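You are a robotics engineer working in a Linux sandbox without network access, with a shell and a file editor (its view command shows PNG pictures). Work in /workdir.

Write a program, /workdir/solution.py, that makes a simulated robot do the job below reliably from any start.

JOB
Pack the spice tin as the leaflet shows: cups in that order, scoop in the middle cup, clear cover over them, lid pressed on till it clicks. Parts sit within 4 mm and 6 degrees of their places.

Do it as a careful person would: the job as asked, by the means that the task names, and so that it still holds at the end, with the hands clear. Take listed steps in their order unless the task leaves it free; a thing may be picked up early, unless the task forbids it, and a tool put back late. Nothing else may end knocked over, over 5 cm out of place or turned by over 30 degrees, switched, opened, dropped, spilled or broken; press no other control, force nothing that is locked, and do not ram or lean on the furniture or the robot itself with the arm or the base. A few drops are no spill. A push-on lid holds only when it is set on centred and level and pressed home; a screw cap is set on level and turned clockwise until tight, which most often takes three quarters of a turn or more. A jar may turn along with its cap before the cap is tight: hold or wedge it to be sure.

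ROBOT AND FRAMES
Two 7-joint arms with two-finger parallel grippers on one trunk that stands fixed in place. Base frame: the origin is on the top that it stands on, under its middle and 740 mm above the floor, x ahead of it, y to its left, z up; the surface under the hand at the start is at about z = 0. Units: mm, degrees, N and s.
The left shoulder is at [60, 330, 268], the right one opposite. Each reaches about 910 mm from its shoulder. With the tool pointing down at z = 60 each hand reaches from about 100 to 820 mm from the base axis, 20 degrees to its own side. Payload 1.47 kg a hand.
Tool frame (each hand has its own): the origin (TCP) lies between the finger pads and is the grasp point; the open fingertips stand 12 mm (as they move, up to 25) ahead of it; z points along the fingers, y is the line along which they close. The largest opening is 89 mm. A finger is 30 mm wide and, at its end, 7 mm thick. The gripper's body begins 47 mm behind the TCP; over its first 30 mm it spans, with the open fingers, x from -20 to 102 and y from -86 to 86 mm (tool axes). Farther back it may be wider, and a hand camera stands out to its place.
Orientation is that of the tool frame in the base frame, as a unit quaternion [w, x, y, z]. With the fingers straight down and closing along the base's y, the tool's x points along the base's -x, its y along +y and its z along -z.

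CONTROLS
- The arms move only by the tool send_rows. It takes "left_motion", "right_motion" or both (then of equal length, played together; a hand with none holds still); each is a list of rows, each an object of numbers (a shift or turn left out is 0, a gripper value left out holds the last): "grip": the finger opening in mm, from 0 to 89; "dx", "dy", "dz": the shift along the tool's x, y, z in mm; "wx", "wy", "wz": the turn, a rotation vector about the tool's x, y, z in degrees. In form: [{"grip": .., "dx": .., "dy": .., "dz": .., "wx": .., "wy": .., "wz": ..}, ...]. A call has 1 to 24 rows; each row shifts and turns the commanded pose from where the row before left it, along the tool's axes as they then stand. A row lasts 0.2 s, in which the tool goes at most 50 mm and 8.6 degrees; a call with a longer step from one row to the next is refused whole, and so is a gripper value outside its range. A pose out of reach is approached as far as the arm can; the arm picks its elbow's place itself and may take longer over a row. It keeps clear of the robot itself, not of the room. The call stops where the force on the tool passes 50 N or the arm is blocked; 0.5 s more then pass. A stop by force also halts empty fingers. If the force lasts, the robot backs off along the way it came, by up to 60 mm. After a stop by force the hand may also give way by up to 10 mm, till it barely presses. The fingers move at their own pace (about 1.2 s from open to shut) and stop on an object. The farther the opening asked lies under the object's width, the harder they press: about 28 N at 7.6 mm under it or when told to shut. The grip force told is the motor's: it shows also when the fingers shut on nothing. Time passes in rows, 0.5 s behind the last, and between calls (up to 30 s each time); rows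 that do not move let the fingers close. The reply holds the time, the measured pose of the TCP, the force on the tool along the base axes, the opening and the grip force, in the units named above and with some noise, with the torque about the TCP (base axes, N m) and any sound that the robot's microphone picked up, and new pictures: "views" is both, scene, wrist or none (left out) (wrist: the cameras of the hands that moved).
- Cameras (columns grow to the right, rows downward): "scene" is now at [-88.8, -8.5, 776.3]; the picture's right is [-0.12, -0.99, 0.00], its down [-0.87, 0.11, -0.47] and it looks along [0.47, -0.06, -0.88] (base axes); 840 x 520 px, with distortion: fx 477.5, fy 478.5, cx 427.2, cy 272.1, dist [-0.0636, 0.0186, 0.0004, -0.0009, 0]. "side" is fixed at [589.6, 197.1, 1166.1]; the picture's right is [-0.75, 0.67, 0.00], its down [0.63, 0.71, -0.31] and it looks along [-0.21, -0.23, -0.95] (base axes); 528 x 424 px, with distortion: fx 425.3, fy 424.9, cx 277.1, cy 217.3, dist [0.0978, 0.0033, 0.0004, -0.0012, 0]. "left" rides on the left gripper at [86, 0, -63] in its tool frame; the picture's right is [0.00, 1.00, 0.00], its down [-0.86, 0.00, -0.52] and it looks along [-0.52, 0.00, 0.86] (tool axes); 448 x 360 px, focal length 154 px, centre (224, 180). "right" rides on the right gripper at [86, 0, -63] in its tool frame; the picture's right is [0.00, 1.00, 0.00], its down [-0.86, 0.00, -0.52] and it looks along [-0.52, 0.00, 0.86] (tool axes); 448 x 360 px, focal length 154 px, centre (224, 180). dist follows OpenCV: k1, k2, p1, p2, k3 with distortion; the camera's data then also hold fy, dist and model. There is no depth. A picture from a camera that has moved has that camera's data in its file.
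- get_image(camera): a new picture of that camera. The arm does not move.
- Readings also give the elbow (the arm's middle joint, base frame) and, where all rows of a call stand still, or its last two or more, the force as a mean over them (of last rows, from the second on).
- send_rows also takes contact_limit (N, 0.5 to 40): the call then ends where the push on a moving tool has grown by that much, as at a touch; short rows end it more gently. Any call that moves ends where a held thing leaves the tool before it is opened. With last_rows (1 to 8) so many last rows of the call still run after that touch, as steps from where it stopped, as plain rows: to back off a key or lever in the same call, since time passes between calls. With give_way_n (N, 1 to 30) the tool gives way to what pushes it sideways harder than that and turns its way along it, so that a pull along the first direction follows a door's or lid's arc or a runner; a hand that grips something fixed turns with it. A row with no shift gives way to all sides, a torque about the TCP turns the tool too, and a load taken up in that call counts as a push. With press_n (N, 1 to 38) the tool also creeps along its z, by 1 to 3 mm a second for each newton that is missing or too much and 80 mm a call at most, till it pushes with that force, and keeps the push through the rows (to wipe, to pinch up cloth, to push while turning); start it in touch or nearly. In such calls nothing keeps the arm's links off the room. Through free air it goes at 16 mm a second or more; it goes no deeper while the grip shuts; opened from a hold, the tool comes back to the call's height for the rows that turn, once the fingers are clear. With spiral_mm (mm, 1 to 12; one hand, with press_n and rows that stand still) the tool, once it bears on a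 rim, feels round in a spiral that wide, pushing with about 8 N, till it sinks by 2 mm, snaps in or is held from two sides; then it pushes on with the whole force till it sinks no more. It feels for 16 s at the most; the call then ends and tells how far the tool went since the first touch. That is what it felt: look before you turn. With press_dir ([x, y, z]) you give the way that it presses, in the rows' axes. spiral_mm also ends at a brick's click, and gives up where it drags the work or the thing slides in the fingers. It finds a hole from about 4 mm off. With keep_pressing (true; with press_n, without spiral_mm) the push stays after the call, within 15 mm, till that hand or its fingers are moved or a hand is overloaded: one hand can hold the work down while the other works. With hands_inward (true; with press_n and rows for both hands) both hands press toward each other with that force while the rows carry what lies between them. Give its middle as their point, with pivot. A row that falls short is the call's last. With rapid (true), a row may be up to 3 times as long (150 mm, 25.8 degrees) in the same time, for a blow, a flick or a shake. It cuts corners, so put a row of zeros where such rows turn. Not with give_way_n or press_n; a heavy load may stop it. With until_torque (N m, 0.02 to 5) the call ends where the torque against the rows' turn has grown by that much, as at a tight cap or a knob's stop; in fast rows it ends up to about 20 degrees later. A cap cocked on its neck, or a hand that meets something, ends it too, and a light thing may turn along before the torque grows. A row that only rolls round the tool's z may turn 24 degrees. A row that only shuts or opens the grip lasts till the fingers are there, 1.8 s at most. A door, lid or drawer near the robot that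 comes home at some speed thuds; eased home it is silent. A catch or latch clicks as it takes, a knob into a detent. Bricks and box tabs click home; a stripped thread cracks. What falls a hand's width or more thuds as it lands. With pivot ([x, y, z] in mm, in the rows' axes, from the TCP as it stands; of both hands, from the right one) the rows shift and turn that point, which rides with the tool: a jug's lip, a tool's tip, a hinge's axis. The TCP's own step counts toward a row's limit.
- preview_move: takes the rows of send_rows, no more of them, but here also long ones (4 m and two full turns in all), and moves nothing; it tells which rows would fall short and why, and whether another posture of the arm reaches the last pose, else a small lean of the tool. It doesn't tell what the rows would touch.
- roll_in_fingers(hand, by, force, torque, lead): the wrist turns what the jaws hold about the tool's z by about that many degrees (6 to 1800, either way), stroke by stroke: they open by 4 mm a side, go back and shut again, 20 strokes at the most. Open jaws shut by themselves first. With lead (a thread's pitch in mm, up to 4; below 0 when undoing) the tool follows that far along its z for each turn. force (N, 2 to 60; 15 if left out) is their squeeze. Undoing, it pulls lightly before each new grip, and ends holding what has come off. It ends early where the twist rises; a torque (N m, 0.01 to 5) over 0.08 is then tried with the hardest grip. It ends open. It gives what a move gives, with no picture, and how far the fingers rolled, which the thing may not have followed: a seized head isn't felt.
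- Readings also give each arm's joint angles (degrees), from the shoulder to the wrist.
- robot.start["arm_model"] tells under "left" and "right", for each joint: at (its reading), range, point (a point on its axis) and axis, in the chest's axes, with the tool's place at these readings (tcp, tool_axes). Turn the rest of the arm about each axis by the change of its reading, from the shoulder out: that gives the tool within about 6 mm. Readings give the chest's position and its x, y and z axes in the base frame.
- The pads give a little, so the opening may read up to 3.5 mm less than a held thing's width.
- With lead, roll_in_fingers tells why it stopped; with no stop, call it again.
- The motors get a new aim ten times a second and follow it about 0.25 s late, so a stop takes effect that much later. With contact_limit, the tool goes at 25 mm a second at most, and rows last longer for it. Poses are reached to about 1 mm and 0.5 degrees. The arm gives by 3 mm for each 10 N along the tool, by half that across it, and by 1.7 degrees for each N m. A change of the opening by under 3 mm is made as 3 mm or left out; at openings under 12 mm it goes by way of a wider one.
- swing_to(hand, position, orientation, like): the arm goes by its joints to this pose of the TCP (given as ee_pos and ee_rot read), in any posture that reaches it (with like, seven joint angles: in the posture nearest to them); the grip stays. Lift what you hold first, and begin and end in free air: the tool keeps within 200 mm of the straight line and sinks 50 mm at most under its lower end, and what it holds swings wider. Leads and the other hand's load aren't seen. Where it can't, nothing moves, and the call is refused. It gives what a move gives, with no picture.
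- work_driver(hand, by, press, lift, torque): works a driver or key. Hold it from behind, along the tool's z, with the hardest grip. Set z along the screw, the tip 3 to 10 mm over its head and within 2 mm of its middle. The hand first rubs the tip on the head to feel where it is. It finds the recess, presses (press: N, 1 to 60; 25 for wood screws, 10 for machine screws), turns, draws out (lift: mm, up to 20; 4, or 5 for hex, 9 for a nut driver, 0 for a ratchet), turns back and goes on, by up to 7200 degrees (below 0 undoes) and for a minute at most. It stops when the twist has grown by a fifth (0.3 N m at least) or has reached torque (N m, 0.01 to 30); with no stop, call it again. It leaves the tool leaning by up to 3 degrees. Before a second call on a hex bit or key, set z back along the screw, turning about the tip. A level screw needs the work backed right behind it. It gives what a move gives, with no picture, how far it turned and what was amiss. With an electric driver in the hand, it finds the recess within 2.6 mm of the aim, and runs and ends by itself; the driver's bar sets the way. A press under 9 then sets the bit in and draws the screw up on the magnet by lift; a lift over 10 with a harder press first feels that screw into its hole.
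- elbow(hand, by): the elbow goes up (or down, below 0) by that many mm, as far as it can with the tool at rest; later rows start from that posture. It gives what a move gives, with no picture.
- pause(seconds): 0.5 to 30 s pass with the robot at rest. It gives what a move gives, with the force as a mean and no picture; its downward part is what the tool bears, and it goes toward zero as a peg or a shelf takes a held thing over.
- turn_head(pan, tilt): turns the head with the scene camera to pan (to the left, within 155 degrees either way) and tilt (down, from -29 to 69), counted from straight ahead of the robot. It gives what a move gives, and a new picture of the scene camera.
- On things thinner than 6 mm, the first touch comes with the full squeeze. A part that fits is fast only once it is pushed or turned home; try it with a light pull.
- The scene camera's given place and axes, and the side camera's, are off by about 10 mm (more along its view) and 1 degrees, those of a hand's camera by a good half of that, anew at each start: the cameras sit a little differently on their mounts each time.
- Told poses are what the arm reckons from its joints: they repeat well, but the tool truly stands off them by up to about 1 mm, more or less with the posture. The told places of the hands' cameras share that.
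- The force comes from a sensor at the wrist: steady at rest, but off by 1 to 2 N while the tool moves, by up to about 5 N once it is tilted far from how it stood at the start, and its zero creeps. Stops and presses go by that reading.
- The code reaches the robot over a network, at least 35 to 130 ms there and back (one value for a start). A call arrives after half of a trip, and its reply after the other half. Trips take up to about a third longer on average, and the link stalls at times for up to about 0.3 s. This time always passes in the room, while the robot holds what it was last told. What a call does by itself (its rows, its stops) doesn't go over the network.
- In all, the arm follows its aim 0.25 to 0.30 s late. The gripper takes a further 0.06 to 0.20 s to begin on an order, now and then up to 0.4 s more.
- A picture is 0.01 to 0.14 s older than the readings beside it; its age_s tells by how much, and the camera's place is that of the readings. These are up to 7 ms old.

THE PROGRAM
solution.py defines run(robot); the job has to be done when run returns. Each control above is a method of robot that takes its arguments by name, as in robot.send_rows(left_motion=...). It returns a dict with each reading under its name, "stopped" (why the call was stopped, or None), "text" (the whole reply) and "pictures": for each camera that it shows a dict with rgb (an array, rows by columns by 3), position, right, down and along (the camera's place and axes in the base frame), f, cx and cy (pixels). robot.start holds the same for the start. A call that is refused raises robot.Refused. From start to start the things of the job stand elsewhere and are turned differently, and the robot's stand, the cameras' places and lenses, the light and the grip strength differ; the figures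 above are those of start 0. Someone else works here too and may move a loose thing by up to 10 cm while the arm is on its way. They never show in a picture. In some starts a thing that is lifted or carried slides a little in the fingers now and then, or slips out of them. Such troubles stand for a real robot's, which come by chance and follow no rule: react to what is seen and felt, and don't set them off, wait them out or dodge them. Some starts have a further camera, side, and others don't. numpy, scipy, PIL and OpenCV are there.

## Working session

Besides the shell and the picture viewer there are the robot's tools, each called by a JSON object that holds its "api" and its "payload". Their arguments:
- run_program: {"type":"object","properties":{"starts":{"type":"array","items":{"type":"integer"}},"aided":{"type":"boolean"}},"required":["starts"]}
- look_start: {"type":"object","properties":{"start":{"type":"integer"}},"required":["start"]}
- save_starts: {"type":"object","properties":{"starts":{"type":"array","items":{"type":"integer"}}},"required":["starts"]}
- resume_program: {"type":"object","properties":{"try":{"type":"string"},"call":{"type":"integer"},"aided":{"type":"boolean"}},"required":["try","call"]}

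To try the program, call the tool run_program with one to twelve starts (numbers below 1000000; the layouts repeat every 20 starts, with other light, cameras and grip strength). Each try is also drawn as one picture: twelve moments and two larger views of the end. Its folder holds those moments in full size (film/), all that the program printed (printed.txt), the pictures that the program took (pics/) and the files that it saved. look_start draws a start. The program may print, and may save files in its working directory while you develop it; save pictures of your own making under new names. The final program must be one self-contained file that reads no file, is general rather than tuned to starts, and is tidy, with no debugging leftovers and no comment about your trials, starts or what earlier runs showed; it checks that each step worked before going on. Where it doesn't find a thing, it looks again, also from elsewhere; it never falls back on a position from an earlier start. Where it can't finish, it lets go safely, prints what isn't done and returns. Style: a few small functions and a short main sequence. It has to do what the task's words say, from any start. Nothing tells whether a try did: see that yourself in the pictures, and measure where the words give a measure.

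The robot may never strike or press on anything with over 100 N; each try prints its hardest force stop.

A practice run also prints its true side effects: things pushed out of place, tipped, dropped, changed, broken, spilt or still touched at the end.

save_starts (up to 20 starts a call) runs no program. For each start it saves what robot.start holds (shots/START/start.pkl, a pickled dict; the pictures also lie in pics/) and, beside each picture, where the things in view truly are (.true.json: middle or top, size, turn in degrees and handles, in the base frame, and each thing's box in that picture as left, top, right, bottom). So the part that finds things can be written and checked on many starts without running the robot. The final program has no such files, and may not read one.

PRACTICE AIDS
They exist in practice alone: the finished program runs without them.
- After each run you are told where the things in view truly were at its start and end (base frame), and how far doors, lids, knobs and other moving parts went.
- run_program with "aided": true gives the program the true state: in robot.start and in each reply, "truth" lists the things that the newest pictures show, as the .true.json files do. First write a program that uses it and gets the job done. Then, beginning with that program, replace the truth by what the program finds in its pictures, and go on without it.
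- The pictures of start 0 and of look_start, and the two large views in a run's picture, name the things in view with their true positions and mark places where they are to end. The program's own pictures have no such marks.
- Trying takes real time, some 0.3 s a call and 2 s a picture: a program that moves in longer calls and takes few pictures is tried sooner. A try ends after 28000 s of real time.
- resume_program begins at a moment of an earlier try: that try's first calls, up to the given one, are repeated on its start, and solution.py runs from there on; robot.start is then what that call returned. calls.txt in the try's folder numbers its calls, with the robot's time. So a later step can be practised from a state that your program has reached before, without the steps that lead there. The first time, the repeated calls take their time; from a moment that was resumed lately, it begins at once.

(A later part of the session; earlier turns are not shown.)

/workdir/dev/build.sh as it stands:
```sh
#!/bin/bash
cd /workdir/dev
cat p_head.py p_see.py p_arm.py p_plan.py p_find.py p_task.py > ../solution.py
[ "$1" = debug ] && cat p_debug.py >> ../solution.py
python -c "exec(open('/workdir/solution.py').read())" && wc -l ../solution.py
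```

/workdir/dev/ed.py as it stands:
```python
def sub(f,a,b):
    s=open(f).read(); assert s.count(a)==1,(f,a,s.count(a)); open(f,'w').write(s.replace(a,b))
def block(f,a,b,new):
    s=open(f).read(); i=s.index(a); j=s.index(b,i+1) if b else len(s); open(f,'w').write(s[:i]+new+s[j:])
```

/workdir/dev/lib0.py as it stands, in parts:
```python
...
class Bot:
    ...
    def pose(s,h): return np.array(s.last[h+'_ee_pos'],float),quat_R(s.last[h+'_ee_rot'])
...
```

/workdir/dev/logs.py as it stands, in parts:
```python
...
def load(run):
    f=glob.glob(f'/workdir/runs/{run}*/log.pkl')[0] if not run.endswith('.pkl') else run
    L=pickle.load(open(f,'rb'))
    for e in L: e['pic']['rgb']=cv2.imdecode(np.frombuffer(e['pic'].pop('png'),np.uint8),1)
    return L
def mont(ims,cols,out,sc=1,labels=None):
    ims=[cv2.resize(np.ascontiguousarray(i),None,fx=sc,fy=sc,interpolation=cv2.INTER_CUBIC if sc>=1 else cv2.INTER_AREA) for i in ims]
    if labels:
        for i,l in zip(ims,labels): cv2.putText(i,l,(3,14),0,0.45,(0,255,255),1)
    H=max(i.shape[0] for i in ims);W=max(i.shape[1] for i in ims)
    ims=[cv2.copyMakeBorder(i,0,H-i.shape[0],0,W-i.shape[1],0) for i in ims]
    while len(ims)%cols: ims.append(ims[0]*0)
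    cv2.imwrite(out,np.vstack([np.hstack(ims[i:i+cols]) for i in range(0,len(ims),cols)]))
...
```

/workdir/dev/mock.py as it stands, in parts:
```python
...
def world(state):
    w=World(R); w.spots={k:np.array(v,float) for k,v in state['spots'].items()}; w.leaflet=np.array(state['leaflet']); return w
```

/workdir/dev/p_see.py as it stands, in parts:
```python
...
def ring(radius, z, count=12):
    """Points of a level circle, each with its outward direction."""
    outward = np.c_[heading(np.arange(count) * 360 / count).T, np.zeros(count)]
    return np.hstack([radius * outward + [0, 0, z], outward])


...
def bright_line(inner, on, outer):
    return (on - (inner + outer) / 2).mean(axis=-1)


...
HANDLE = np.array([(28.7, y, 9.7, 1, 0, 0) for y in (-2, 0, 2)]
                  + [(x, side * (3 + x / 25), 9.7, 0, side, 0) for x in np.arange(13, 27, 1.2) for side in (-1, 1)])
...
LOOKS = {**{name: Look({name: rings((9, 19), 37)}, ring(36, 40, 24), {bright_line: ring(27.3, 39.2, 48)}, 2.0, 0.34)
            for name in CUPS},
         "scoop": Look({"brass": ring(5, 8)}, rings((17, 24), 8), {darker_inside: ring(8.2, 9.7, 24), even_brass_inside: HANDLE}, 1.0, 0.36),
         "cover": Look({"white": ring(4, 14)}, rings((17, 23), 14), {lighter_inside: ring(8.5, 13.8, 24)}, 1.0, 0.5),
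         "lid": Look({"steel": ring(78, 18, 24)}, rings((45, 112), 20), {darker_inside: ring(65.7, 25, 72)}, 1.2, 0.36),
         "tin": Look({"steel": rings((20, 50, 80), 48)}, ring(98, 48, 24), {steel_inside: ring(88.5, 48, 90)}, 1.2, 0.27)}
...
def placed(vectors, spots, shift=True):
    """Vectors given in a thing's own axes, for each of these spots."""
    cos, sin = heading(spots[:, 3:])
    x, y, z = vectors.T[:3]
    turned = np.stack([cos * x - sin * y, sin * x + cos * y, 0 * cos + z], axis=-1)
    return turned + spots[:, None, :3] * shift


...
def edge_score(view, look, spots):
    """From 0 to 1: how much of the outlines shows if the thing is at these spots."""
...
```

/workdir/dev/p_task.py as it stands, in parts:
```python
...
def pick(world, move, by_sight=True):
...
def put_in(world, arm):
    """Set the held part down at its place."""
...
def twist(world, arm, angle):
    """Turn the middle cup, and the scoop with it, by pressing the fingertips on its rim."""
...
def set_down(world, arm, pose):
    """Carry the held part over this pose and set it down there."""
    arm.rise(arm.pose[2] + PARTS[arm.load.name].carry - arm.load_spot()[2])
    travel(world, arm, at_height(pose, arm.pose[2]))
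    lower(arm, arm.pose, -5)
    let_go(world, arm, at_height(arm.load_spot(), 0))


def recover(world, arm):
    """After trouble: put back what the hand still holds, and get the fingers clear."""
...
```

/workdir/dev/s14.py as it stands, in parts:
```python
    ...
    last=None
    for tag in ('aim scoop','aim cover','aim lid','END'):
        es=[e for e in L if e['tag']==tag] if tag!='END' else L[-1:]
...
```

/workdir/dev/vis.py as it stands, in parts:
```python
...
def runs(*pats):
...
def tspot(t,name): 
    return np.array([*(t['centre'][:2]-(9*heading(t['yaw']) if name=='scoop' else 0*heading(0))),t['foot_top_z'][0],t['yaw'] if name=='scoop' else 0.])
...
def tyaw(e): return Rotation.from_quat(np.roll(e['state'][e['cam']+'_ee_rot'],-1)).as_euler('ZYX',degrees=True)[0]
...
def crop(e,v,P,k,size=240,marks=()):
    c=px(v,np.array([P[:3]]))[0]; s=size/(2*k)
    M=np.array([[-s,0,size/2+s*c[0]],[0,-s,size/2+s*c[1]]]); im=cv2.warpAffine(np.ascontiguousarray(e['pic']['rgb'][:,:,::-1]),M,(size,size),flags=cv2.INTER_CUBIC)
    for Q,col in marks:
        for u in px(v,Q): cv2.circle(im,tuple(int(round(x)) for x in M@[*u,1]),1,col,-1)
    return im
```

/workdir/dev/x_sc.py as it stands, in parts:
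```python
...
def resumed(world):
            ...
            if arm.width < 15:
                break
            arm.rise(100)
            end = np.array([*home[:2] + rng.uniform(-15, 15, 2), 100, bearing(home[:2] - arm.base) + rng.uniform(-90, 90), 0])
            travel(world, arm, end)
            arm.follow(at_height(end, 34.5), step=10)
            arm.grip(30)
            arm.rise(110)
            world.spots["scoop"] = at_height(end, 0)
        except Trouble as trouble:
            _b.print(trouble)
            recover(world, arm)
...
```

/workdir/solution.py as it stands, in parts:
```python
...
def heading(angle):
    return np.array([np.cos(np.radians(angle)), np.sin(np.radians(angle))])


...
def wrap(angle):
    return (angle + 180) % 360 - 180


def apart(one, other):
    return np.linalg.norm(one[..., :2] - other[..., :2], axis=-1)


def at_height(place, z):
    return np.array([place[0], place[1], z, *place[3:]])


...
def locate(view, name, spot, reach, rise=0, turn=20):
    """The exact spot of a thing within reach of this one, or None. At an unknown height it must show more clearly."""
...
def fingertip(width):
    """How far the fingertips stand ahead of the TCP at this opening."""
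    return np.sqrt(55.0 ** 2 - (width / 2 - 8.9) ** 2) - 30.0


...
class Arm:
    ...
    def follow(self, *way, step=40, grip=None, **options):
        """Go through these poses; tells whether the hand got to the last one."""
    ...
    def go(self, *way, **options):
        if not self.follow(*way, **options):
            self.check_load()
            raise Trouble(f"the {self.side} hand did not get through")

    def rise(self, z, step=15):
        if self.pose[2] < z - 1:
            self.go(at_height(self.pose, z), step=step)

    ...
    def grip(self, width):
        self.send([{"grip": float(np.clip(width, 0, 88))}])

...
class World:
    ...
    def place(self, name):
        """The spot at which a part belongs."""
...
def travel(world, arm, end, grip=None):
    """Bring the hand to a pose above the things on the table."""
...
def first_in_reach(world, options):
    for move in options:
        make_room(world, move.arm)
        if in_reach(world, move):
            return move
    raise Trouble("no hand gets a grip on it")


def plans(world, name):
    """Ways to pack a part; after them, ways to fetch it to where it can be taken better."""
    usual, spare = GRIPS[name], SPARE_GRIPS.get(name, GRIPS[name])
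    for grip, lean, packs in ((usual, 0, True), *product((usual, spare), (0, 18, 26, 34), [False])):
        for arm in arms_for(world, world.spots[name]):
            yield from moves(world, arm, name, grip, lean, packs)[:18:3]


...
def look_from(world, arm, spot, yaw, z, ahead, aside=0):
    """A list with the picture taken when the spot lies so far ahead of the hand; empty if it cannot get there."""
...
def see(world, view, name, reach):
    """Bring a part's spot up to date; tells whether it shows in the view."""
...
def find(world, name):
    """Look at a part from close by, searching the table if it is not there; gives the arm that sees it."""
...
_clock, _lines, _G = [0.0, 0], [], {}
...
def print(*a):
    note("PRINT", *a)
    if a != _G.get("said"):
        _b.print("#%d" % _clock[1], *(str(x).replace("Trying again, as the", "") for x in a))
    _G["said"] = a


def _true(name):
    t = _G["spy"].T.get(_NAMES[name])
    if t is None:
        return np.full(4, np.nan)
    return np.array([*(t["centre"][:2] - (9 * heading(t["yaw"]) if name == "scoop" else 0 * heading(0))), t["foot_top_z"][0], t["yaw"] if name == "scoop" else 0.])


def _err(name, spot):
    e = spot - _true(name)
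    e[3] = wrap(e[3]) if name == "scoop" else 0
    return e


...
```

{"api": "resume_program", "payload": {"try": "runs/033_start75", "call": 432, "aided": true}}

```text
start 75: the program ran to its end; ended at 559 s after 42 calls; force stops 0; side effects: none; picture: runs/041_start75/film.png
truly, at the start (base frame, mm): round spice tin middle [243.0, 149.0, 24.0], turned 6.0 degrees; turmeric cup middle [473.0, -67.0, 20.0], turned -3.0 degrees; chilli powder cup middle [332.0, 302.0, 20.0], turned -2.0 degrees; mustard seed cup middle [191.0, -20.0, 20.0], turned -8.0 degrees; urad dal cup middle [409.0, 177.0, 20.0], turned 11.0 degrees; cumin seed cup middle [369.0, -61.0, 20.0], turned 87.0 degrees; fennel seed cup middle [448.0, 65.0, 20.0], turned -133.0 degrees; red lentil cup middle [165.0, 397.0, 20.0], turned 65.0 degrees; brass spice scoop middle [250.0, -190.0, 6.0], turned 19.0 degrees; clear inner cover middle [485.0, 630.0, 8.0], turned -30.0 degrees; spice tin lid middle [422.0, -222.0, 24.0], turned -79.0 degrees; leaflet middle [638.0, 189.0, 133.0], turned -86.0 degrees
truly, at the end (base frame, mm): round spice tin middle [243.0, 149.0, 24.0], turned 6.0 degrees; turmeric cup middle [243.0, 151.0, 24.0], turned 10.0 degrees; chilli powder cup middle [301.0, 149.0, 24.0], turned -60.0 degrees; mustard seed cup middle [273.0, 199.0, 24.0], turned -9.0 degrees; urad dal cup middle [215.0, 201.0, 24.0], turned 12.0 degrees; cumin seed cup middle [185.0, 149.0, 24.0], turned -173.0 degrees; fennel seed cup middle [216.0, 99.0, 24.0], turned -133.0 degrees; red lentil cup middle [272.0, 99.0, 24.0], turned 64.0 degrees; brass spice scoop middle [240.0, -179.0, 6.0], turned -26.0 degrees; clear inner cover middle [485.0, 630.0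, 8.0], turned -30.0 degrees; spice tin lid middle [422.0, -222.0, 24.0], turned -79.0 degrees
r held +0 (+1 -2 +0d) cup +0d seen -135:+2 -45:+0 | out 20
#42 Traceback (most recent call last):
  File "solution.py", line 1201, in run
    _run(spy)
    ~~~~^^^^^
  File "solution.py", line 1225, in _run
    resumed(world)
    ~~~~~~~^^^^^^^
  File "solution.py", line 1250, in resumed
    arm = find(world, "scoop")
  File "solution.py", line 841, in find
    if sight(world, arm, name):
       ~~~~~^^^^^^^^^^^^^^^^^^
  File "solution.py", line 1158, in new
    r = old(*a, **k)
  File "solution.py", line 832, in sight
    return see(world, view, name, 110) or (near_tin and see_fallen(world, view, name))
           ~~~^^^^^^^^^^^^^^^^^^^^^^^^
  File "solution.py", line 790, in see
    spot = locate(view, name, glimpse(view, name, table_around(spot, reach))[0], 10, turn=180)
                                                  ~~~~~~~~~~~~^^^^^^^^^^^^^
  File "solution.py", line 225, in table_around
    return at_height(spot, 0) + grid((*np.broadcast_to(reach, 2), 0, 0), (step, step, 1, 1))
           ~~~~~~~~~~~~~~~~~~~^~~~~~~~~~~~~~~~~~~~~~~~~~~~~~~~~~~~~~~~~~~~~~~~~~~~~~~~~~~~~~
ValueError: operands could not be broadcast together with shapes (5,) (5329,4) 

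END t 559 cpu 1.4
```

```bash
cd /workdir/dev; python - <<'EOF'
from ed import *
sub('x_sc.py','world.spots["scoop"] = at_height(end, 0)','world.spots["scoop"] = at_height(end[:4], 0)')
EOF
./build.sh debug; cat x_res.py x_sc.py >> ../solution.py
```

```text
1210 ../solution.py
```

{"api": "resume_program", "payload": {"try": "runs/033_start71", "call": 396, "aided": true}}

```text
start 71: the program ran to its end; ended at 619 s after 111 calls; force stops 0; side effects: none; picture: runs/042_start71/film.png
truly, at the start (base frame, mm): round spice tin middle [289.0, 55.0, 24.0], turned -87.0 degrees; turmeric cup middle [126.0, -86.0, 20.0], turned 67.0 degrees; chilli powder cup middle [135.0, 123.0, 20.0], turned 114.0 degrees; mustard seed cup middle [190.0, -209.0, 20.0], turned -155.0 degrees; urad dal cup middle [44.0, 193.0, 20.0], turned -83.0 degrees; cumin seed cup middle [262.0, -364.0, 20.0], turned -59.0 degrees; fennel seed cup middle [443.0, 200.0, 20.0], turned -105.0 degrees; red lentil cup middle [264.0, 328.0, 20.0], turned -153.0 degrees; brass spice scoop middle [310.0, -83.0, 6.0], turned -78.0 degrees; clear inner cover middle [377.0, 470.0, 8.0], turned 0.0 degrees; spice tin lid middle [508.0, -295.0, 24.0], turned -100.0 degrees; leaflet middle [603.0, 76.0, 133.0], turned -90.0 degrees
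truly, at the end (base frame, mm): round spice tin middle [289.0, 55.0, 24.0], turned -87.0 degrees; turmeric cup middle [291.0, 56.0, 24.0], turned 66.0 degrees; chilli powder cup middle [346.0, 57.0, 24.0], turned 114.0 degrees; mustard seed cup middle [317.0, 108.0, 24.0], turned -155.0 degrees; urad dal cup middle [260.0, 105.0, 24.0], turned -85.0 degrees; cumin seed cup middle [231.0, 56.0, 24.0], turned 14.0 degrees; fennel seed cup middle [259.0, 5.0, 24.0], turned -103.0 degrees; red lentil cup middle [318.0, 5.0, 24.0], turned -153.0 degrees; brass spice scoop middle [314.0, -8.0, 46.0], turned -117.0 degrees; clear inner cover middle [377.0, 470.0, 8.0], turned 0.0 degrees; spice tin lid middle [508.0, -295.0, 24.0], turned -100.0 degrees; leaflet middle [603.0, 76.0, 133.0], turned -90.0 degrees
r held +2 (+0 +1 +2d) cup +0d seen 135:-4 45:+2 | out 20
the right hand did not get through
no hand gets a grip on it
no hand gets a grip on it
no hand gets a grip on it
no hand gets a grip on it
no hand gets a grip on it
no hand gets a grip on it
no hand gets a grip on it
END t 619 cpu 7.7
```

```bash
cd /workdir; sed 's/array//g; s/  */ /g' runs/042_start71/notes.txt | awk '{n=substr($2,2)+0; if(n>=30&&n<=72)print}' | cut -c1-190
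```

```text
 540.9 #30 follow right [291. 55.5 85. 92. 0. ] miss [1. 0. 0.3] 24.0
 543.5 #31 follow right [291. 55.5 63.5 92. 0. ] miss [-0.1 0.2 0.1] 24.0
 544.8 #32 grip 8 19.7
 546.3 #33 follow right [291. 55.5 100. 92. 0. ] miss [-0.2 -0.4 0.4] 19.7
 548.6 #35 STOPPED stopped in row 9 (right hand): the held thing left the tool; the commanded pose is now the measured one [250.7, 619.1, 381.0] [297.9, -1.8, 100.1]
 549.5 #36 follow right [305.9 -62.2 100. -18.1 0. ] FAILED miss [-8.1 60.6 0. ] 8.1
 551.5 #38 grip 18.1 18.1
 552.9 #39 follow right [297.8 -1.6 120. 38.5 0.1] miss [ 0.3 -0.1 1.1] 18.1
 554.7 #41 follow right [289.7 63.3 137.3 38.5 0. ] miss [-0.5 -0. -1.3] 87.5
 554.7 #42 tin tin (([-1.7, 0.8, 0. , 0. ]), ([-0.1, 1.1, 0. , 0. ])) 0
 554.7 #42 FALLEN scoop False [289.7 63.3 30. -90. ] [ 318.1 0. 26. -117. ] 90
 554.7 #42 sight scoop False [289.7 63.3 30. -90. ] err [-28.4 63.3 4. 27. ] tilt 90 off place [-0.2 -0.2 0. 0. ]
 560.2 #43 follow right [289.7 63.3 150. 38.5 0. ] miss [0.3 0.4 0.5] 87.5
 565.1 #45 follow right [ 250. -620. 380. -90. 0.] miss [ 2.8 -1.1 -0.6] 87.5
 567.1 #50 follow left [300. 560. 292.3 90.1 0. ] miss [-0.5 -0.4 -1. ] 87.5
 569.6 #53 follow left [330. 300. 292.3 90.1 0. ] miss [ 0.1 -0.2 1.3] 87.5
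 572.2 #56 follow left [280. 60. 292.3 60.1 0. ] miss [-0.2 -0.1 1. ] 87.5
 576.4 #59 follow left [250. 620. 380. 90. 0.] miss [-0.1 1.5 -1.7] 87.5
 580.6 #61 follow right [280. -60. 292.3 -60. 0. ] miss [-1.5 0.8 -0.8] 87.5
 583.2 #64 follow right [ 330. -300. 292.3 -60. 0. ] miss [-0.2 -0.5 -0.4] 87.5
 585.8 #67 follow right [ 300. -560. 292.3 -60. 0. ] miss [ 0. -0.5 0.7] 87.5
 585.8 #68 SEARCH {'scoop': 32}
 589.6 #70 follow right [314. -32. 137.3 -60. 0. ] miss [-2.1 0.8 -1.4] 87.5
 589.6 #71 sight scoop True [315.1 10.7 4. 168. ] err [ -3. 10.6 -22. -75. ] tilt 90 off place [ 25.2 -52.9 -26. 258. ]
```

{"api": "resume_program", "payload": {"try": "runs/033_start75", "call": 432, "aided": true}}

```text
start 75: the program ran to its end; ended at 619 s after 85 calls; force stops 0; side effects: dabba scoop is still touched; picture: runs/043_start75/film.png
truly, at the start (base frame, mm): round spice tin middle [243.0, 149.0, 24.0], turned 6.0 degrees; turmeric cup middle [473.0, -67.0, 20.0], turned -3.0 degrees; chilli powder cup middle [332.0, 302.0, 20.0], turned -2.0 degrees; mustard seed cup middle [191.0, -20.0, 20.0], turned -8.0 degrees; urad dal cup middle [409.0, 177.0, 20.0], turned 11.0 degrees; cumin seed cup middle [369.0, -61.0, 20.0], turned 87.0 degrees; fennel seed cup middle [448.0, 65.0, 20.0], turned -133.0 degrees; red lentil cup middle [165.0, 397.0, 20.0], turned 65.0 degrees; brass spice scoop middle [250.0, -190.0, 6.0], turned 19.0 degrees; clear inner cover middle [485.0, 630.0, 8.0], turned -30.0 degrees; spice tin lid middle [422.0, -222.0, 24.0], turned -79.0 degrees; leaflet middle [638.0, 189.0, 133.0], turned -86.0 degrees
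truly, at the end (base frame, mm): round spice tin middle [243.0, 150.0, 24.0], turned 6.0 degrees; turmeric cup middle [244.0, 152.0, 24.0], turned 15.0 degrees; chilli powder cup middle [301.0, 149.0, 24.0], turned -60.0 degrees; mustard seed cup middle [273.0, 199.0, 24.0], turned -9.0 degrees; urad dal cup middle [215.0, 201.0, 24.0], turned 12.0 degrees; cumin seed cup middle [185.0, 149.0, 24.0], turned -173.0 degrees; fennel seed cup middle [216.0, 99.0, 24.0], turned -133.0 degrees; red lentil cup middle [272.0, 99.0, 24.0], turned 64.0 degrees; brass spice scoop middle [245.0, 153.0, 35.0], turned -85.0 degrees; clear inner cover middle [485.0, 630.0, 8.0], turned -30.0 degrees; spice tin lid middle [422.0, -222.0, 24.0], turned -79.0 degrees; leaflet middle [638.0, 189.0, 133.0], turned -86.0 degrees
r held +1 (+1 -1 +1d) cup +0d seen -135:+2 -45:+2 | out 20
r held +1 (-1 +1 +1d) cup +1d seen 45:+1 135:None | twist +12: +4 cup moved 1 seen 135:+4 -135:+3 | out 7
END t 619 cpu 1.9
```

{"api": "resume_program", "payload": {"try": "runs/033_start69", "call": 448, "aided": true}}

```text
start 69: the program ran to its end; ended at 753 s after 169 calls; force stops 0; side effects: dabba scoop is still touched; picture: runs/044_start69/film.png
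truly, at the start (base frame, mm): round spice tin middle [340.0, 50.0, 24.0], turned -90.0 degrees; turmeric cup middle [426.0, 199.0, 20.0], turned -13.0 degrees; chilli powder cup middle [197.0, 453.0, 20.0], turned -116.0 degrees; mustard seed cup middle [425.0, -161.0, 20.0], turned -137.0 degrees; urad dal cup middle [103.0, 76.0, 20.0], turned -132.0 degrees; cumin seed cup middle [189.0, -30.0, 20.0], turned -137.0 degrees; fennel seed cup middle [287.0, -124.0, 20.0], turned 17.0 degrees; red lentil cup middle [234.0, 193.0, 20.0], turned 153.0 degrees; brass spice scoop middle [414.0, -81.0, 6.0], turned 126.0 degrees; clear inner cover middle [461.0, 408.0, 8.0], turned -151.0 degrees; spice tin lid middle [400.0, -348.0, 24.0], turned -80.0 degrees; leaflet middle [639.0, 52.0, 133.0], turned -89.0 degrees
truly, at the end (base frame, mm): round spice tin middle [340.0, 50.0, 24.0], turned -90.0 degrees; turmeric cup middle [341.0, 50.0, 24.0], turned 31.0 degrees; chilli powder cup middle [398.0, 50.0, 24.0], turned 170.0 degrees; mustard seed cup middle [368.0, 102.0, 24.0], turned -138.0 degrees; urad dal cup middle [311.0, 99.0, 24.0], turned 171.0 degrees; cumin seed cup middle [282.0, 50.0, 24.0], turned -138.0 degrees; fennel seed cup middle [312.0, 1.0, 24.0], turned 16.0 degrees; red lentil cup middle [369.0, 0.0, 24.0], turned -162.0 degrees; brass spice scoop middle [346.0, 52.0, 35.0], turned -92.0 degrees; clear inner cover middle [461.0, 408.0, 8.0], turned -151.0 degrees; spice tin lid middle [400.0, -348.0, 24.0], turned -80.0 degrees; leaflet middle [639.0, 52.0, 133.0], turned -89.0 degrees
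r held +2 (+0 +0 +2d) cup +0d seen 135:+4 45:+1 | out 20
r held +2 (+0 -1 +2d) cup +0d seen 135:+4 45:+1 | twist +12: +3 cup moved 0 seen 45:+1 -45:+1 | out 20
r held -6 (-1 +2 -6d) cup +0d seen 45:+2 135:-3 | out 20
r held +0 (+1 +0 +0d) cup +0d seen 45:+2 135:+5 | twist +12: +5 cup moved 1 seen 135:+4 -135:+4 | out 7
END t 752 cpu 3.9
```

```bash
cd /workdir; grep -E "sight|PLAN|press|grip 8|grip 7.6|FAILED" runs/044_start69/notes.txt | sed 's/array//g; s/  */ /g' | cut -c1-170; sed 's/array//g; s/  */ /g' runs/044_start69/notes.txt | tail -16 | cut -c1-150
```

```text
 530.4 #3 sight scoop True [419.7 -88.7 0. 123.8] err [ 0.4 -0.4 0. -2.2] tilt 0
 530.4 #4 PLAN scoop right 19.6 [414.7 -81.2 32.3 -56.2 0. ] [340.8 49.4 90.3 90. 0. ] packs
 532.4 #7 sight scoop True [419.3 -89.2 0. 123.2] err [ 0. -0.9 0. -2.8] tilt 0
 533.8 #9 sight scoop True [419.2 -88.7 0. 124.3] err [-0.1 -0.4 0. -1.7] tilt 0
 539.0 #12 grip 7.6 19.5
 568.7 #32 grip 8 19.5
 581.5 #41 sight scoop True [ 426.9 -83.5 0. -211.1] err [ 1.1 -1. 0. -1.1] tilt 0
 581.5 #42 PLAN scoop right 19.6 [419.2 -78.9 32.3 -31.1 0. ] [341.2 49.2 90.3 90. 0. ] packs
 583.6 #45 sight scoop True [ 426.5 -83.6 0. -212.4] err [ 0.7 -1.1 0. -2.4] tilt 0
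 585.0 #47 sight scoop True [ 426.8 -83.3 0. -210.9] err [ 1. -0.8 0. -0.9] tilt 0
 590.2 #50 grip 7.6 19.5
 617.0 #69 follow right [341.1 49.6 65.2 24. 0. ] FAILED miss [0.1 0. 3.2] 37.1
 620.2 #70 press {'press_n': 4} [341.4, 50.2, 68.2] [0.2, -2.3, 5.9] 37.4 None []
 637.1 #81 grip 8 19.5
 647.9 #90 sight scoop True [411.9 -85.2 0. -84.9] err [-0.8 -1.2 0. 3.1] tilt 0
 647.9 #91 PLAN scoop right 19.6 [412.7 -94.1 32.3 95.1 0. ] [341.5 49.1 90.3 90. 0. ] packs
 650.0 #94 sight scoop True [412.1 -85.3 0. -85.5] err [-0.6 -1.3 0. 2.5] tilt 0
 651.3 #96 sight scoop True [411.9 -85.3 0. -84. ] err [-0.8 -1.3 0. 4. ] tilt 0
 656.5 #99 grip 7.6 19.5
 681.7 #118 grip 8 19.5
 695.1 #127 sight scoop True [ 414.2 -106.2 0. -234.6] err [ 0.6 -1.2 0. -3.6] tilt 0
 695.1 #128 PLAN scoop right 19.6 [409. -98.8 32.3 -54.6 0. ] [340.7 49.6 90.3 90. 0. ] packs
 696.6 #131 sight scoop True [ 414.5 -105.9 0. -233. ] err [ 0.9 -0.9 0. -2. ] tilt 0
 698.0 #133 sight scoop True [ 414.5 -105.5 0. -231.3] err [ 0.9 -0.5 0. -0.3] tilt 0
 703.2 #136 grip 7.6 19.5
 730.1 #155 follow right [340.8 49.9 65.2 144. 0. ] FAILED miss [0.5 0.4 3.1] 37.4
 733.4 #156 press {'press_n': 4} [341.1, 51.7, 68.3] [-0.6, 0.2, 4.0] 36.7 None []
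 752.5 #168 grip 8 6.6
 714.7 #143 follow right [340.2 49.8 63.2 90. 0. ] miss [ 0.8 0.3 -0.1] 19.5
 714.7 #143 lower scoop 31.2 31.08 [0.1, -0.2, -0.2] [0.04, 0.02, -0.01]
 716.0 #144 grip 22.1 21.8
 718.9 #146 follow right [341.1 50.1 110. 90. -0.1] miss [-0.3 -0.2 0.1] 21.8
 721.4 #148 follow right [311.9 21.8 72. 45. 0. ] miss [-0.2 0.2 0.3] 87.8
 725.2 #151 follow right [369.6 21.5 72. 135. 0. ] miss [0.2 0.1 0.3] 87.8
 726.5 #153 follow right [340.8 49.9 80. 144. 0. ] miss [-0.4 -0.4 -0.3] 37.4
 730.1 #155 follow right [340.8 49.9 65.2 144. 0. ] FAILED miss [0.5 0.4 3.1] 37.4
 733.4 #156 press {'press_n': 4} [341.1, 51.7, 68.3] [-0.6, 0.2, 4.0] 36.7 None []
 735.8 #158 follow right [341.1 51.7 90. 156.3 -0.2] miss [-0.7 -1.7 -2.3] 36.7
 737.5 #160 follow right [369.1 21.6 72. 135. 0. ] miss [ 0.6 -0.4 0.6] 87.8
 741.3 #163 follow right [369.4 78.1 72. 225. 0. ] miss [-0.3 0.6 -0.3] 87.8
 748.3 #166 follow right [341. 50. 85. 95. 0.] miss [-0.1 -0.2 -0.3] 23.8
 750.9 #167 follow right [341. 50. 63.5 95. 0. ] miss [0. 0.5 0.3] 23.8
 752.5 #168 STOPPED stopped in row 1 (right hand): the held thing left the tool; the commanded pose is now the measured one [250.2, 620.4, 378.4] [341
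 752.5 #168 grip 8 6.6
```

```bash
cd /workdir/dev; python - <<'EOF'
from ed import *
block('p_task.py','def twist(','def set_down(','''def twist(world, arm, angle, z=41.3, wide=33):
    """Turn the middle cup, and the scoop with it."""
    yaw = arm.pose[3] + wrap(2 * (world.spots["scoop"][3] - arm.pose[3])) / 2
    start = np.array([*world.spots["turmeric"][:2], z + fingertip(26), yaw, 0])
    arm.go(at_height(start, 80), grip=23)
    arm.go(start, step=2.5, contact_limit=3)
    arm.grip(wide)
    _G["w"] = arm.width
    arm.follow(start + [0, 0, 0, angle, 0])
    arm.grip(24)
    arm.rise(90, step=10)


''')
EOF
cat > x_tw.py <<'EOF'


def look_askew(world, arm):
    for turn in sorted((45, -45), key=lambda turn: abs(wrap(turn - arm.pose[3]))):
        for view in look_from(world, arm, world.spots["turmeric"], arm.pose[3] + wrap(turn - arm.pose[3]), 72, 40):
            r = locate(view, "scoop", world.place("scoop"), 10, turn=30)
            see(world, view, "turmeric", 0)
            if r is not None:
                world.spots["scoop"] = r
            return "%d:" % turn + ("None" if r is None else "%s" % _err("scoop", r)[[0, 1, 3]])


def resumed(world):
    arm = find(world, "scoop")
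    move = first_in_reach(world, plans(world, "scoop"))
    arm = move.arm
    pick(world, move)
    travel(world, arm, move.over)
    put_in(world, arm)
    look_askew(world, arm)
    for k, (z, wide) in enumerate(list(product((41.3, 40), (30, 33, 36))) * 2):
        angle = 10 * (-1 if wrap(_true("scoop")[3] + 90) > 0 else 1)
        before, c = _true("scoop"), _true("turmeric")
        try:
            twist(world, arm, angle, z, wide)
        except Trouble as trouble:
            _b.print(trouble)
            recover(world, arm)
        seen = look_askew(world, arm)
        s, d = _true("scoop"), _true("turmeric")
        _b.print(z, wide, _G.get("w"), "twist %+d: %+.0f cup moved %.0f off %s seen %s" % (angle, wrap(s - before)[3], apart(c, d), (s[:2] + 9 * heading(s[3]) - d[:2]).round(), seen))
_report = lambda: None
EOF
./build.sh debug; cat x_res.py x_tw.py >> ../solution.py
```

```text
1212 ../solution.py
```

{"api": "resume_program", "payload": {"try": "runs/033_start69", "call": 448, "aided": true}}

```text
start 69: the program ran to its end; ended at 721 s after 143 calls; force stops 0; side effects: none; picture: runs/045_start69/film.png
truly, at the start (base frame, mm): round spice tin middle [340.0, 50.0, 24.0], turned -90.0 degrees; turmeric cup middle [426.0, 199.0, 20.0], turned -13.0 degrees; chilli powder cup middle [197.0, 453.0, 20.0], turned -116.0 degrees; mustard seed cup middle [425.0, -161.0, 20.0], turned -137.0 degrees; urad dal cup middle [103.0, 76.0, 20.0], turned -132.0 degrees; cumin seed cup middle [189.0, -30.0, 20.0], turned -137.0 degrees; fennel seed cup middle [287.0, -124.0, 20.0], turned 17.0 degrees; red lentil cup middle [234.0, 193.0, 20.0], turned 153.0 degrees; brass spice scoop middle [414.0, -81.0, 6.0], turned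 126.0 degrees; clear inner cover middle [461.0, 408.0, 8.0], turned -151.0 degrees; spice tin lid middle [400.0, -348.0, 24.0], turned -80.0 degrees; leaflet middle [639.0, 52.0, 133.0], turned -89.0 degrees
truly, at the end (base frame, mm): round spice tin middle [340.0, 50.0, 24.0], turned -90.0 degrees; turmeric cup middle [343.0, 46.0, 25.0], turned 22.0 degrees; chilli powder cup middle [399.0, 50.0, 24.0], turned 169.0 degrees; mustard seed cup middle [367.0, 102.0, 24.0], turned -138.0 degrees; urad dal cup middle [311.0, 99.0, 24.0], turned 171.0 degrees; cumin seed cup middle [282.0, 49.0, 24.0], turned -138.0 degrees; fennel seed cup middle [312.0, 0.0, 24.0], turned 15.0 degrees; red lentil cup middle [368.0, -2.0, 24.0], turned -159.0 degrees; brass spice scoop middle [344.0, 45.0, 36.0], turned -86.0 degrees; clear inner cover middle [461.0, 408.0, 8.0], turned -151.0 degrees; spice tin lid middle [400.0, -348.0, 24.0], turned -80.0 degrees; leaflet middle [639.0, 52.0, 133.0], turned -89.0 degrees
41.3 30 29.2 twist -10: -10 cup moved 1 off [ 1. -1.] seen 45:[-0.6 -0.3  2.2]
41.3 33 32.8 twist +10: +10 cup moved 1 off [ 0. -1.] seen 45:[ 0.5 -0.4  1.1]
the right hand did not get through
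41.3 36 35.9 twist -10: -4 cup moved 1 off [ 0. -1.] seen 45:[ 0.4 -0.5  2. ]
40 30 29.2 twist +10: +10 cup moved 1 off [ 1. -1.] seen 45:[-0.7 -0.5  2. ]
40 33 33.1 twist -10: -10 cup moved 1 off [ 1. -1.] seen 45:[-0.1 -0.4  1.8]
40 36 35.9 twist +10: +9 cup moved 1 off [1. 0.] seen 45:[-0.7 -1.   2.1]
41.3 30 29.2 twist -10: -10 cup moved 1 off [ 0. -1.] seen 45:[ 0.2 -0.4  1. ]
41.3 33 32.8 twist +10: +10 cup moved 1 off [1. 0.] seen 45:[-0.3 -1.1  1.9]
the right hand did not get through
41.3 36 35.5 twist -10: -3 cup moved 1 off [ 1. -1.] seen 45:[ 0.4 -0.5  1.8]
the right hand did not get through
40 30 35.5 twist -10: +0 cup moved 0 off [ 2. -1.] seen 45:[-0.4 -0.3  2.5]
40 33 32.8 twist -10: -11 cup moved 0 off [ 1. -1.] seen 45:[-0.2 -1.   2.3]
40 36 36.7 twist +10: +9 cup moved 1 off [ 1. -1.] seen 45:[ 0.5 -0.4  0.6]
END t 720 cpu 2.2
```

{"api": "resume_program", "payload": {"try": "runs/033_start75", "call": 432, "aided": true}}

```text
start 75: the program ran to its end; ended at 684 s after 138 calls; force stops 0; side effects: none; picture: runs/046_start75/film.png
truly, at the start (base frame, mm): round spice tin middle [243.0, 149.0, 24.0], turned 6.0 degrees; turmeric cup middle [473.0, -67.0, 20.0], turned -3.0 degrees; chilli powder cup middle [332.0, 302.0, 20.0], turned -2.0 degrees; mustard seed cup middle [191.0, -20.0, 20.0], turned -8.0 degrees; urad dal cup middle [409.0, 177.0, 20.0], turned 11.0 degrees; cumin seed cup middle [369.0, -61.0, 20.0], turned 87.0 degrees; fennel seed cup middle [448.0, 65.0, 20.0], turned -133.0 degrees; red lentil cup middle [165.0, 397.0, 20.0], turned 65.0 degrees; brass spice scoop middle [250.0, -190.0, 6.0], turned 19.0 degrees; clear inner cover middle [485.0, 630.0, 8.0], turned -30.0 degrees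; spice tin lid middle [422.0, -222.0, 24.0], turned -79.0 degrees; leaflet middle [638.0, 189.0, 133.0], turned -86.0 degrees
truly, at the end (base frame, mm): round spice tin middle [243.0, 150.0, 24.0], turned 6.0 degrees; turmeric cup middle [242.0, 155.0, 25.0], turned 18.0 degrees; chilli powder cup middle [301.0, 149.0, 24.0], turned -60.0 degrees; mustard seed cup middle [270.0, 202.0, 24.0], turned -16.0 degrees; urad dal cup middle [209.0, 198.0, 24.0], turned -2.0 degrees; cumin seed cup middle [184.0, 149.0, 24.0], turned -173.0 degrees; fennel seed cup middle [216.0, 100.0, 24.0], turned -133.0 degrees; red lentil cup middle [272.0, 99.0, 24.0], turned 64.0 degrees; brass spice scoop middle [243.0, 153.0, 36.0], turned -82.0 degrees; clear inner cover middle [485.0, 630.0, 8.0], turned -30.0 degrees; spice tin lid middle [422.0, -222.0, 24.0], turned -79.0 degrees; leaflet middle [638.0, 189.0, 133.0], turned -86.0 degrees
41.3 30 28.8 twist +10: +11 cup moved 0 off [1. 0.] seen -45:[-1.2  0.5  1. ]
41.3 33 33.2 twist -10: -9 cup moved 0 off [ 1. -1.] seen -45:[-0.6  0.6  0. ]
41.3 36 36.4 twist -10: -10 cup moved 0 off [1. 0.] seen -45:[-0.8 -0.4  1.3]
40 30 29.3 twist +10: +10 cup moved 1 off [ 1. -1.] seen -45:[-1.   0.6  1.4]
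40 33 32.1 twist -10: -9 cup moved 1 off [ 1. -1.] seen -45:[-1.2  0.8  2.8]
40 36 36.4 twist +10: +12 cup moved 2 off [ 1. -1.] seen -45:[-1.4 -0.2  2.3]
41.3 30 29.3 twist -10: -7 cup moved 1 off [ 0. -1.] seen -45:[-1.3 -0.1  1.8]
41.3 33 32.3 twist +10: +14 cup moved 1 off [ 1. -1.] seen -45:[-1.6  0.1  2. ]
the right hand did not get through
41.3 36 36.4 twist -10: +0 cup moved 1 off [ 1. -1.] seen -45:[-0.4 -0.1  0.5]
40 30 29.3 twist -10: -10 cup moved 1 off [ 0. -1.] seen -45:[-0.8  0.2  2. ]
40 33 32.3 twist -10: -9 cup moved 1 off [ 1. -2.] seen -45:[-1.7  0.7  2.5]
40 36 36.8 twist +10: +15 cup moved 0 off [ 1. -2.] seen -45:[-1.5  0.7  1.8]
END t 684 cpu 2.1
```

```bash
cd /workdir/dev; cat > s24.py <<'EOF'
from vis import *
import pickle
if not os.path.exists('/tmp/sc.pkl'):
    S=[]
    for b,L in runs('03[01]*','039*','04[0-6]*'):
        for e in L:
            if e['cam']=='scene' or 'brass spice scoop' not in e['truth']: continue
            t=e['T']['scoop']; p=e['state'][e['cam']+'_ee_pos']
            if abs(t['foot_top_z'][0]-30)<1.5 and t['tilt']<4 and abs(p[2]-72)<3 and abs(abs(tyaw(e))-45)<3: S.append(e)
    pickle.dump(S,open('/tmp/sc.pkl','wb'))
S=pickle.load(open('/tmp/sc.pkl','rb'))
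if __name__=='__main__':
    seen=set();ims=[];lab=[]
    for e in S:
        k=(e['run'][-2:],round(tyaw(e)/45))
        if k in seen: continue
        seen.add(k); v=view(e); s=tspot(e['T']['scoop'],'scoop'); r=locate(v,'scoop',s,6)
        if r is None: continue
        ims.append(crop(e,v,s+[0,-9,10,0],32,380,[(placed(w,r[None])[0],(255,0,0)) for w in LOOKS['scoop'].edges.values()])); lab.append('%s %s'%(k,(r-s).round(1)))
    print(len(S),len(ims)); mont(ims[:12],4,'/workdir/view/a.png',1,lab)
EOF
python s24.py
```

```text
Traceback (most recent call last):
  File "/workdir/dev/s24.py", line 8, in <module>
    t=e['T']['scoop']; p=e['state'][e['cam']+'_ee_pos']
                         ~~~~~~~~~~^^^^^^^^^^^^^^^^^^^^
KeyError: 'side_ee_pos'
```

View /workdir/view/a.png

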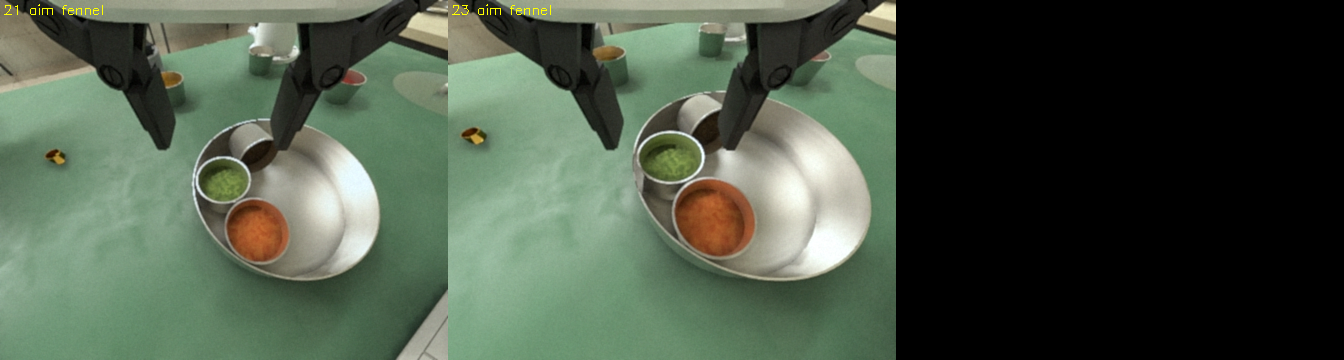

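```bash
cd /workdir/dev; sed -i "s/if e\['cam'\]=='scene' or/if e['cam'] not in('left','right') or/" s24.py; python s24.py
```

```text
79 15
```

View /workdir/view/a.png

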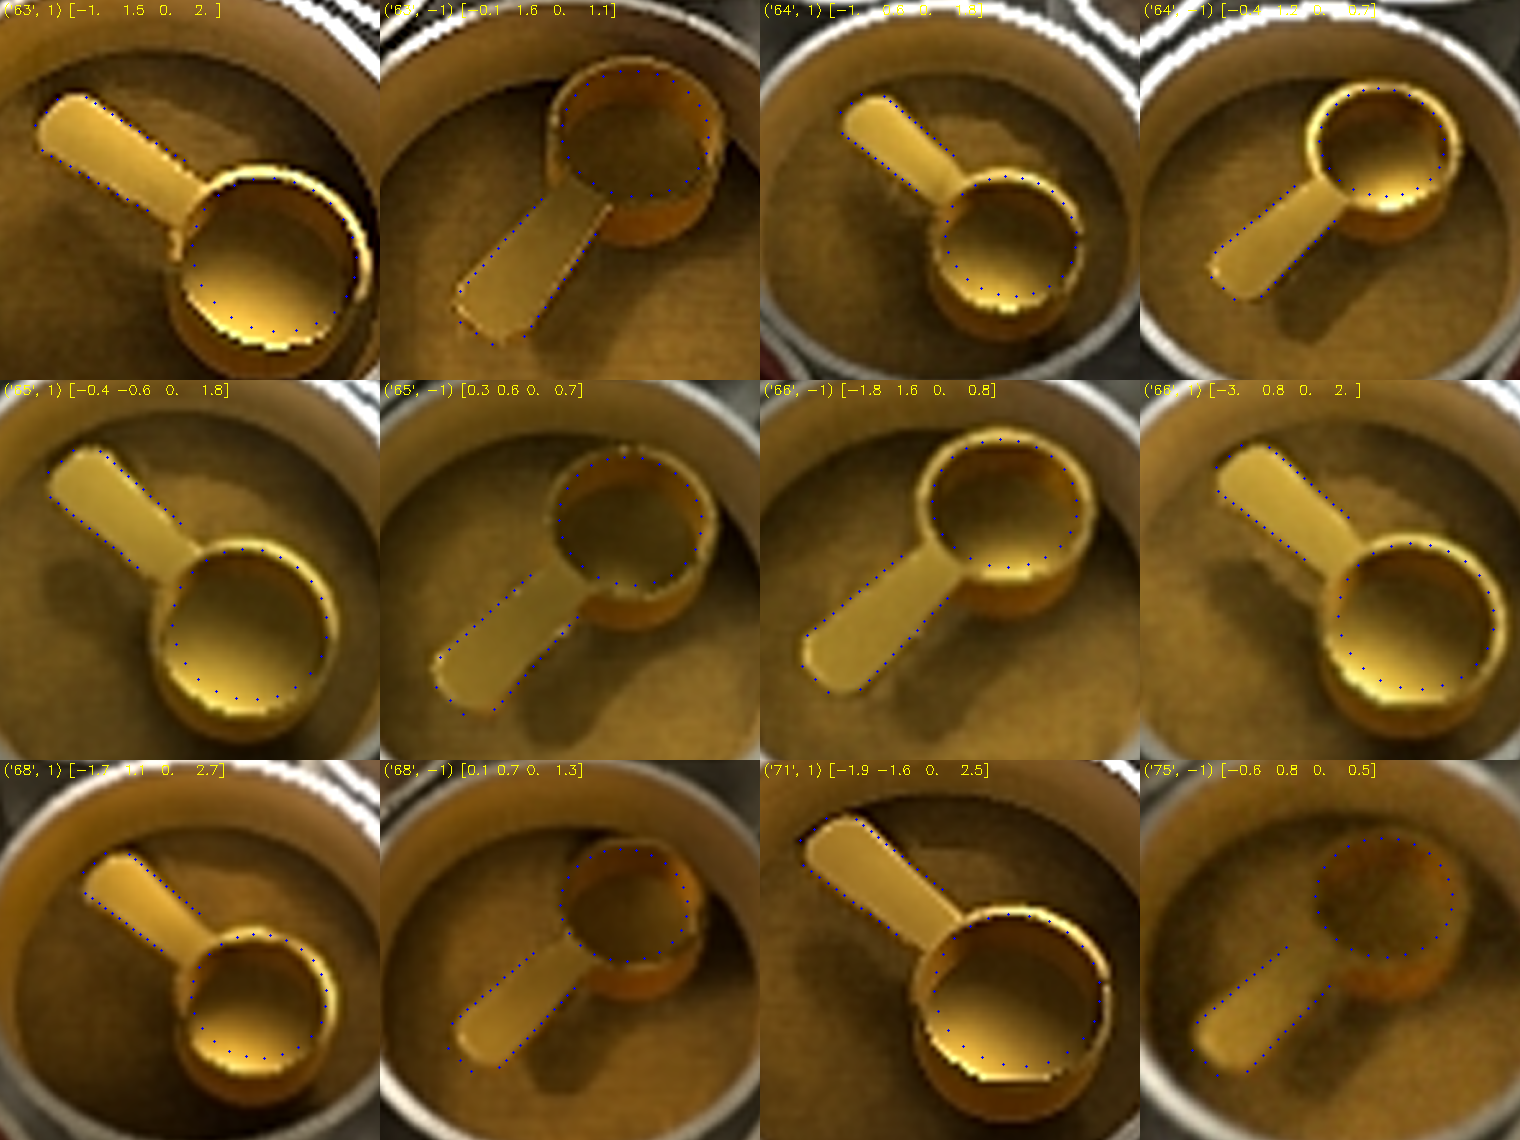

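```bash
cd /workdir/dev; cat > s25.py <<'EOF'
from s24 import *
if not os.path.exists('/tmp/st.pkl'):
    T=[]
    for b,L in runs('029*','03[0-3]*','039*','04[0-6]*'):
        for e in L:
            if e['tag']=='aim scoop' and e['T']['scoop']['foot_top_z'][0]<1 and e['state'][e['cam']+'_ee_pos'][2]<90: T.append(e)
    pickle.dump(T,open('/tmp/st.pkl','wb'))
T=pickle.load(open('/tmp/st.pkl','rb'))
base=LOOKS['scoop']
def wide_line(i,o,u): return bright_line(i,o,u)
V={'now':base.edges,
 'line9':{bright_line:ring(9,10,24),even_brass_inside:HANDLE},
 'line9z10.7':{bright_line:ring(9,10.7,24),even_brass_inside:HANDLE},
 'both':{bright_line:ring(9,10,24),darker_inside:ring(8.2,9.7,24),even_brass_inside:HANDLE},
 'out':{lighter_inside:ring(9.8,10,24),even_brass_inside:HANDLE},
 'in+out':{lighter_inside:ring(9.8,10,24),darker_inside:ring(8.2,9.7,24),even_brass_inside:HANDLE},
 'handle':{even_brass_inside:HANDLE},
}
sets={'cup':[(view(e),tspot(e['T']['scoop'],'scoop'),e['run'][-2:]+str(np.sign(tyaw(e)))) for e in S],'table':[(view(e),tspot(e['T']['scoop'],'scoop'),e['run']) for e in T]}
for k,ed in V.items():
    LOOKS['scoop']=look=base._replace(edges=ed,enough=0)
    out=k.ljust(11)
    for n,D in sets.items():
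        R={}
        for v,s,g in D:
            r=locate(v,'scoop',s+[1,1,0,3],6)
            if r is not None: R.setdefault(g,[]).append([wrap(r[3]-s[3]),apart(r,s),edge_score(v,look,r[None])[0]])
        w=np.concatenate([[1/len(x)]*len(x) for x in R.values()]); R=np.vstack(list(R.values())); m=np.average(R[:,0],weights=w)
        out+=' | %s n%d yaw %+.1f rms %.1f max %.1f pos %.1f score %.2f/%.2f'%(n,len(R),m,np.sqrt(np.average(R[:,0]**2,weights=w)),np.abs(R[:,0]).max(),np.median(R[:,1]),R[:,2].min(),np.median(R[:,2]))
    print(out,flush=True)
EOF
python s25.py
```

```text
now         | cup n78 yaw +1.5 rms 1.8 max 7.0 pos 1.2 score 0.41/0.65 | table n37 yaw -0.6 rms 1.2 max 4.4 pos 1.2 score 0.58/0.73
line9       | cup n78 yaw +0.2 rms 1.7 max 7.7 pos 1.0 score 0.33/0.64 | table n37 yaw -0.3 rms 0.8 max 2.3 pos 1.3 score 0.47/0.65
line9z10.7  | cup n78 yaw -0.3 rms 1.0 max 1.9 pos 1.0 score 0.33/0.65 | table n37 yaw -0.4 rms 0.8 max 2.3 pos 1.4 score 0.46/0.67
both        | cup n78 yaw +1.1 rms 1.5 max 6.1 pos 1.1 score 0.35/0.63 | table n37 yaw -0.4 rms 1.0 max 2.8 pos 1.2 score 0.50/0.66
out         | cup n78 yaw +0.7 rms 1.4 max 5.7 pos 1.0 score 0.31/0.63 | table n37 yaw -0.4 rms 1.6 max 5.1 pos 1.4 score 0.31/0.54
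in+out      | cup n78 yaw +1.5 rms 1.8 max 6.3 pos 1.1 score 0.34/0.65 | table n37 yaw -0.4 rms 1.5 max 4.2 pos 1.2 score 0.42/0.57
handle      | cup n78 yaw +0.1 rms 2.1 max 7.0 pos 1.3 score 0.38/0.62 | table n37 yaw -0.2 rms 1.3 max 3.1 pos 1.5 score 0.63/0.74
```

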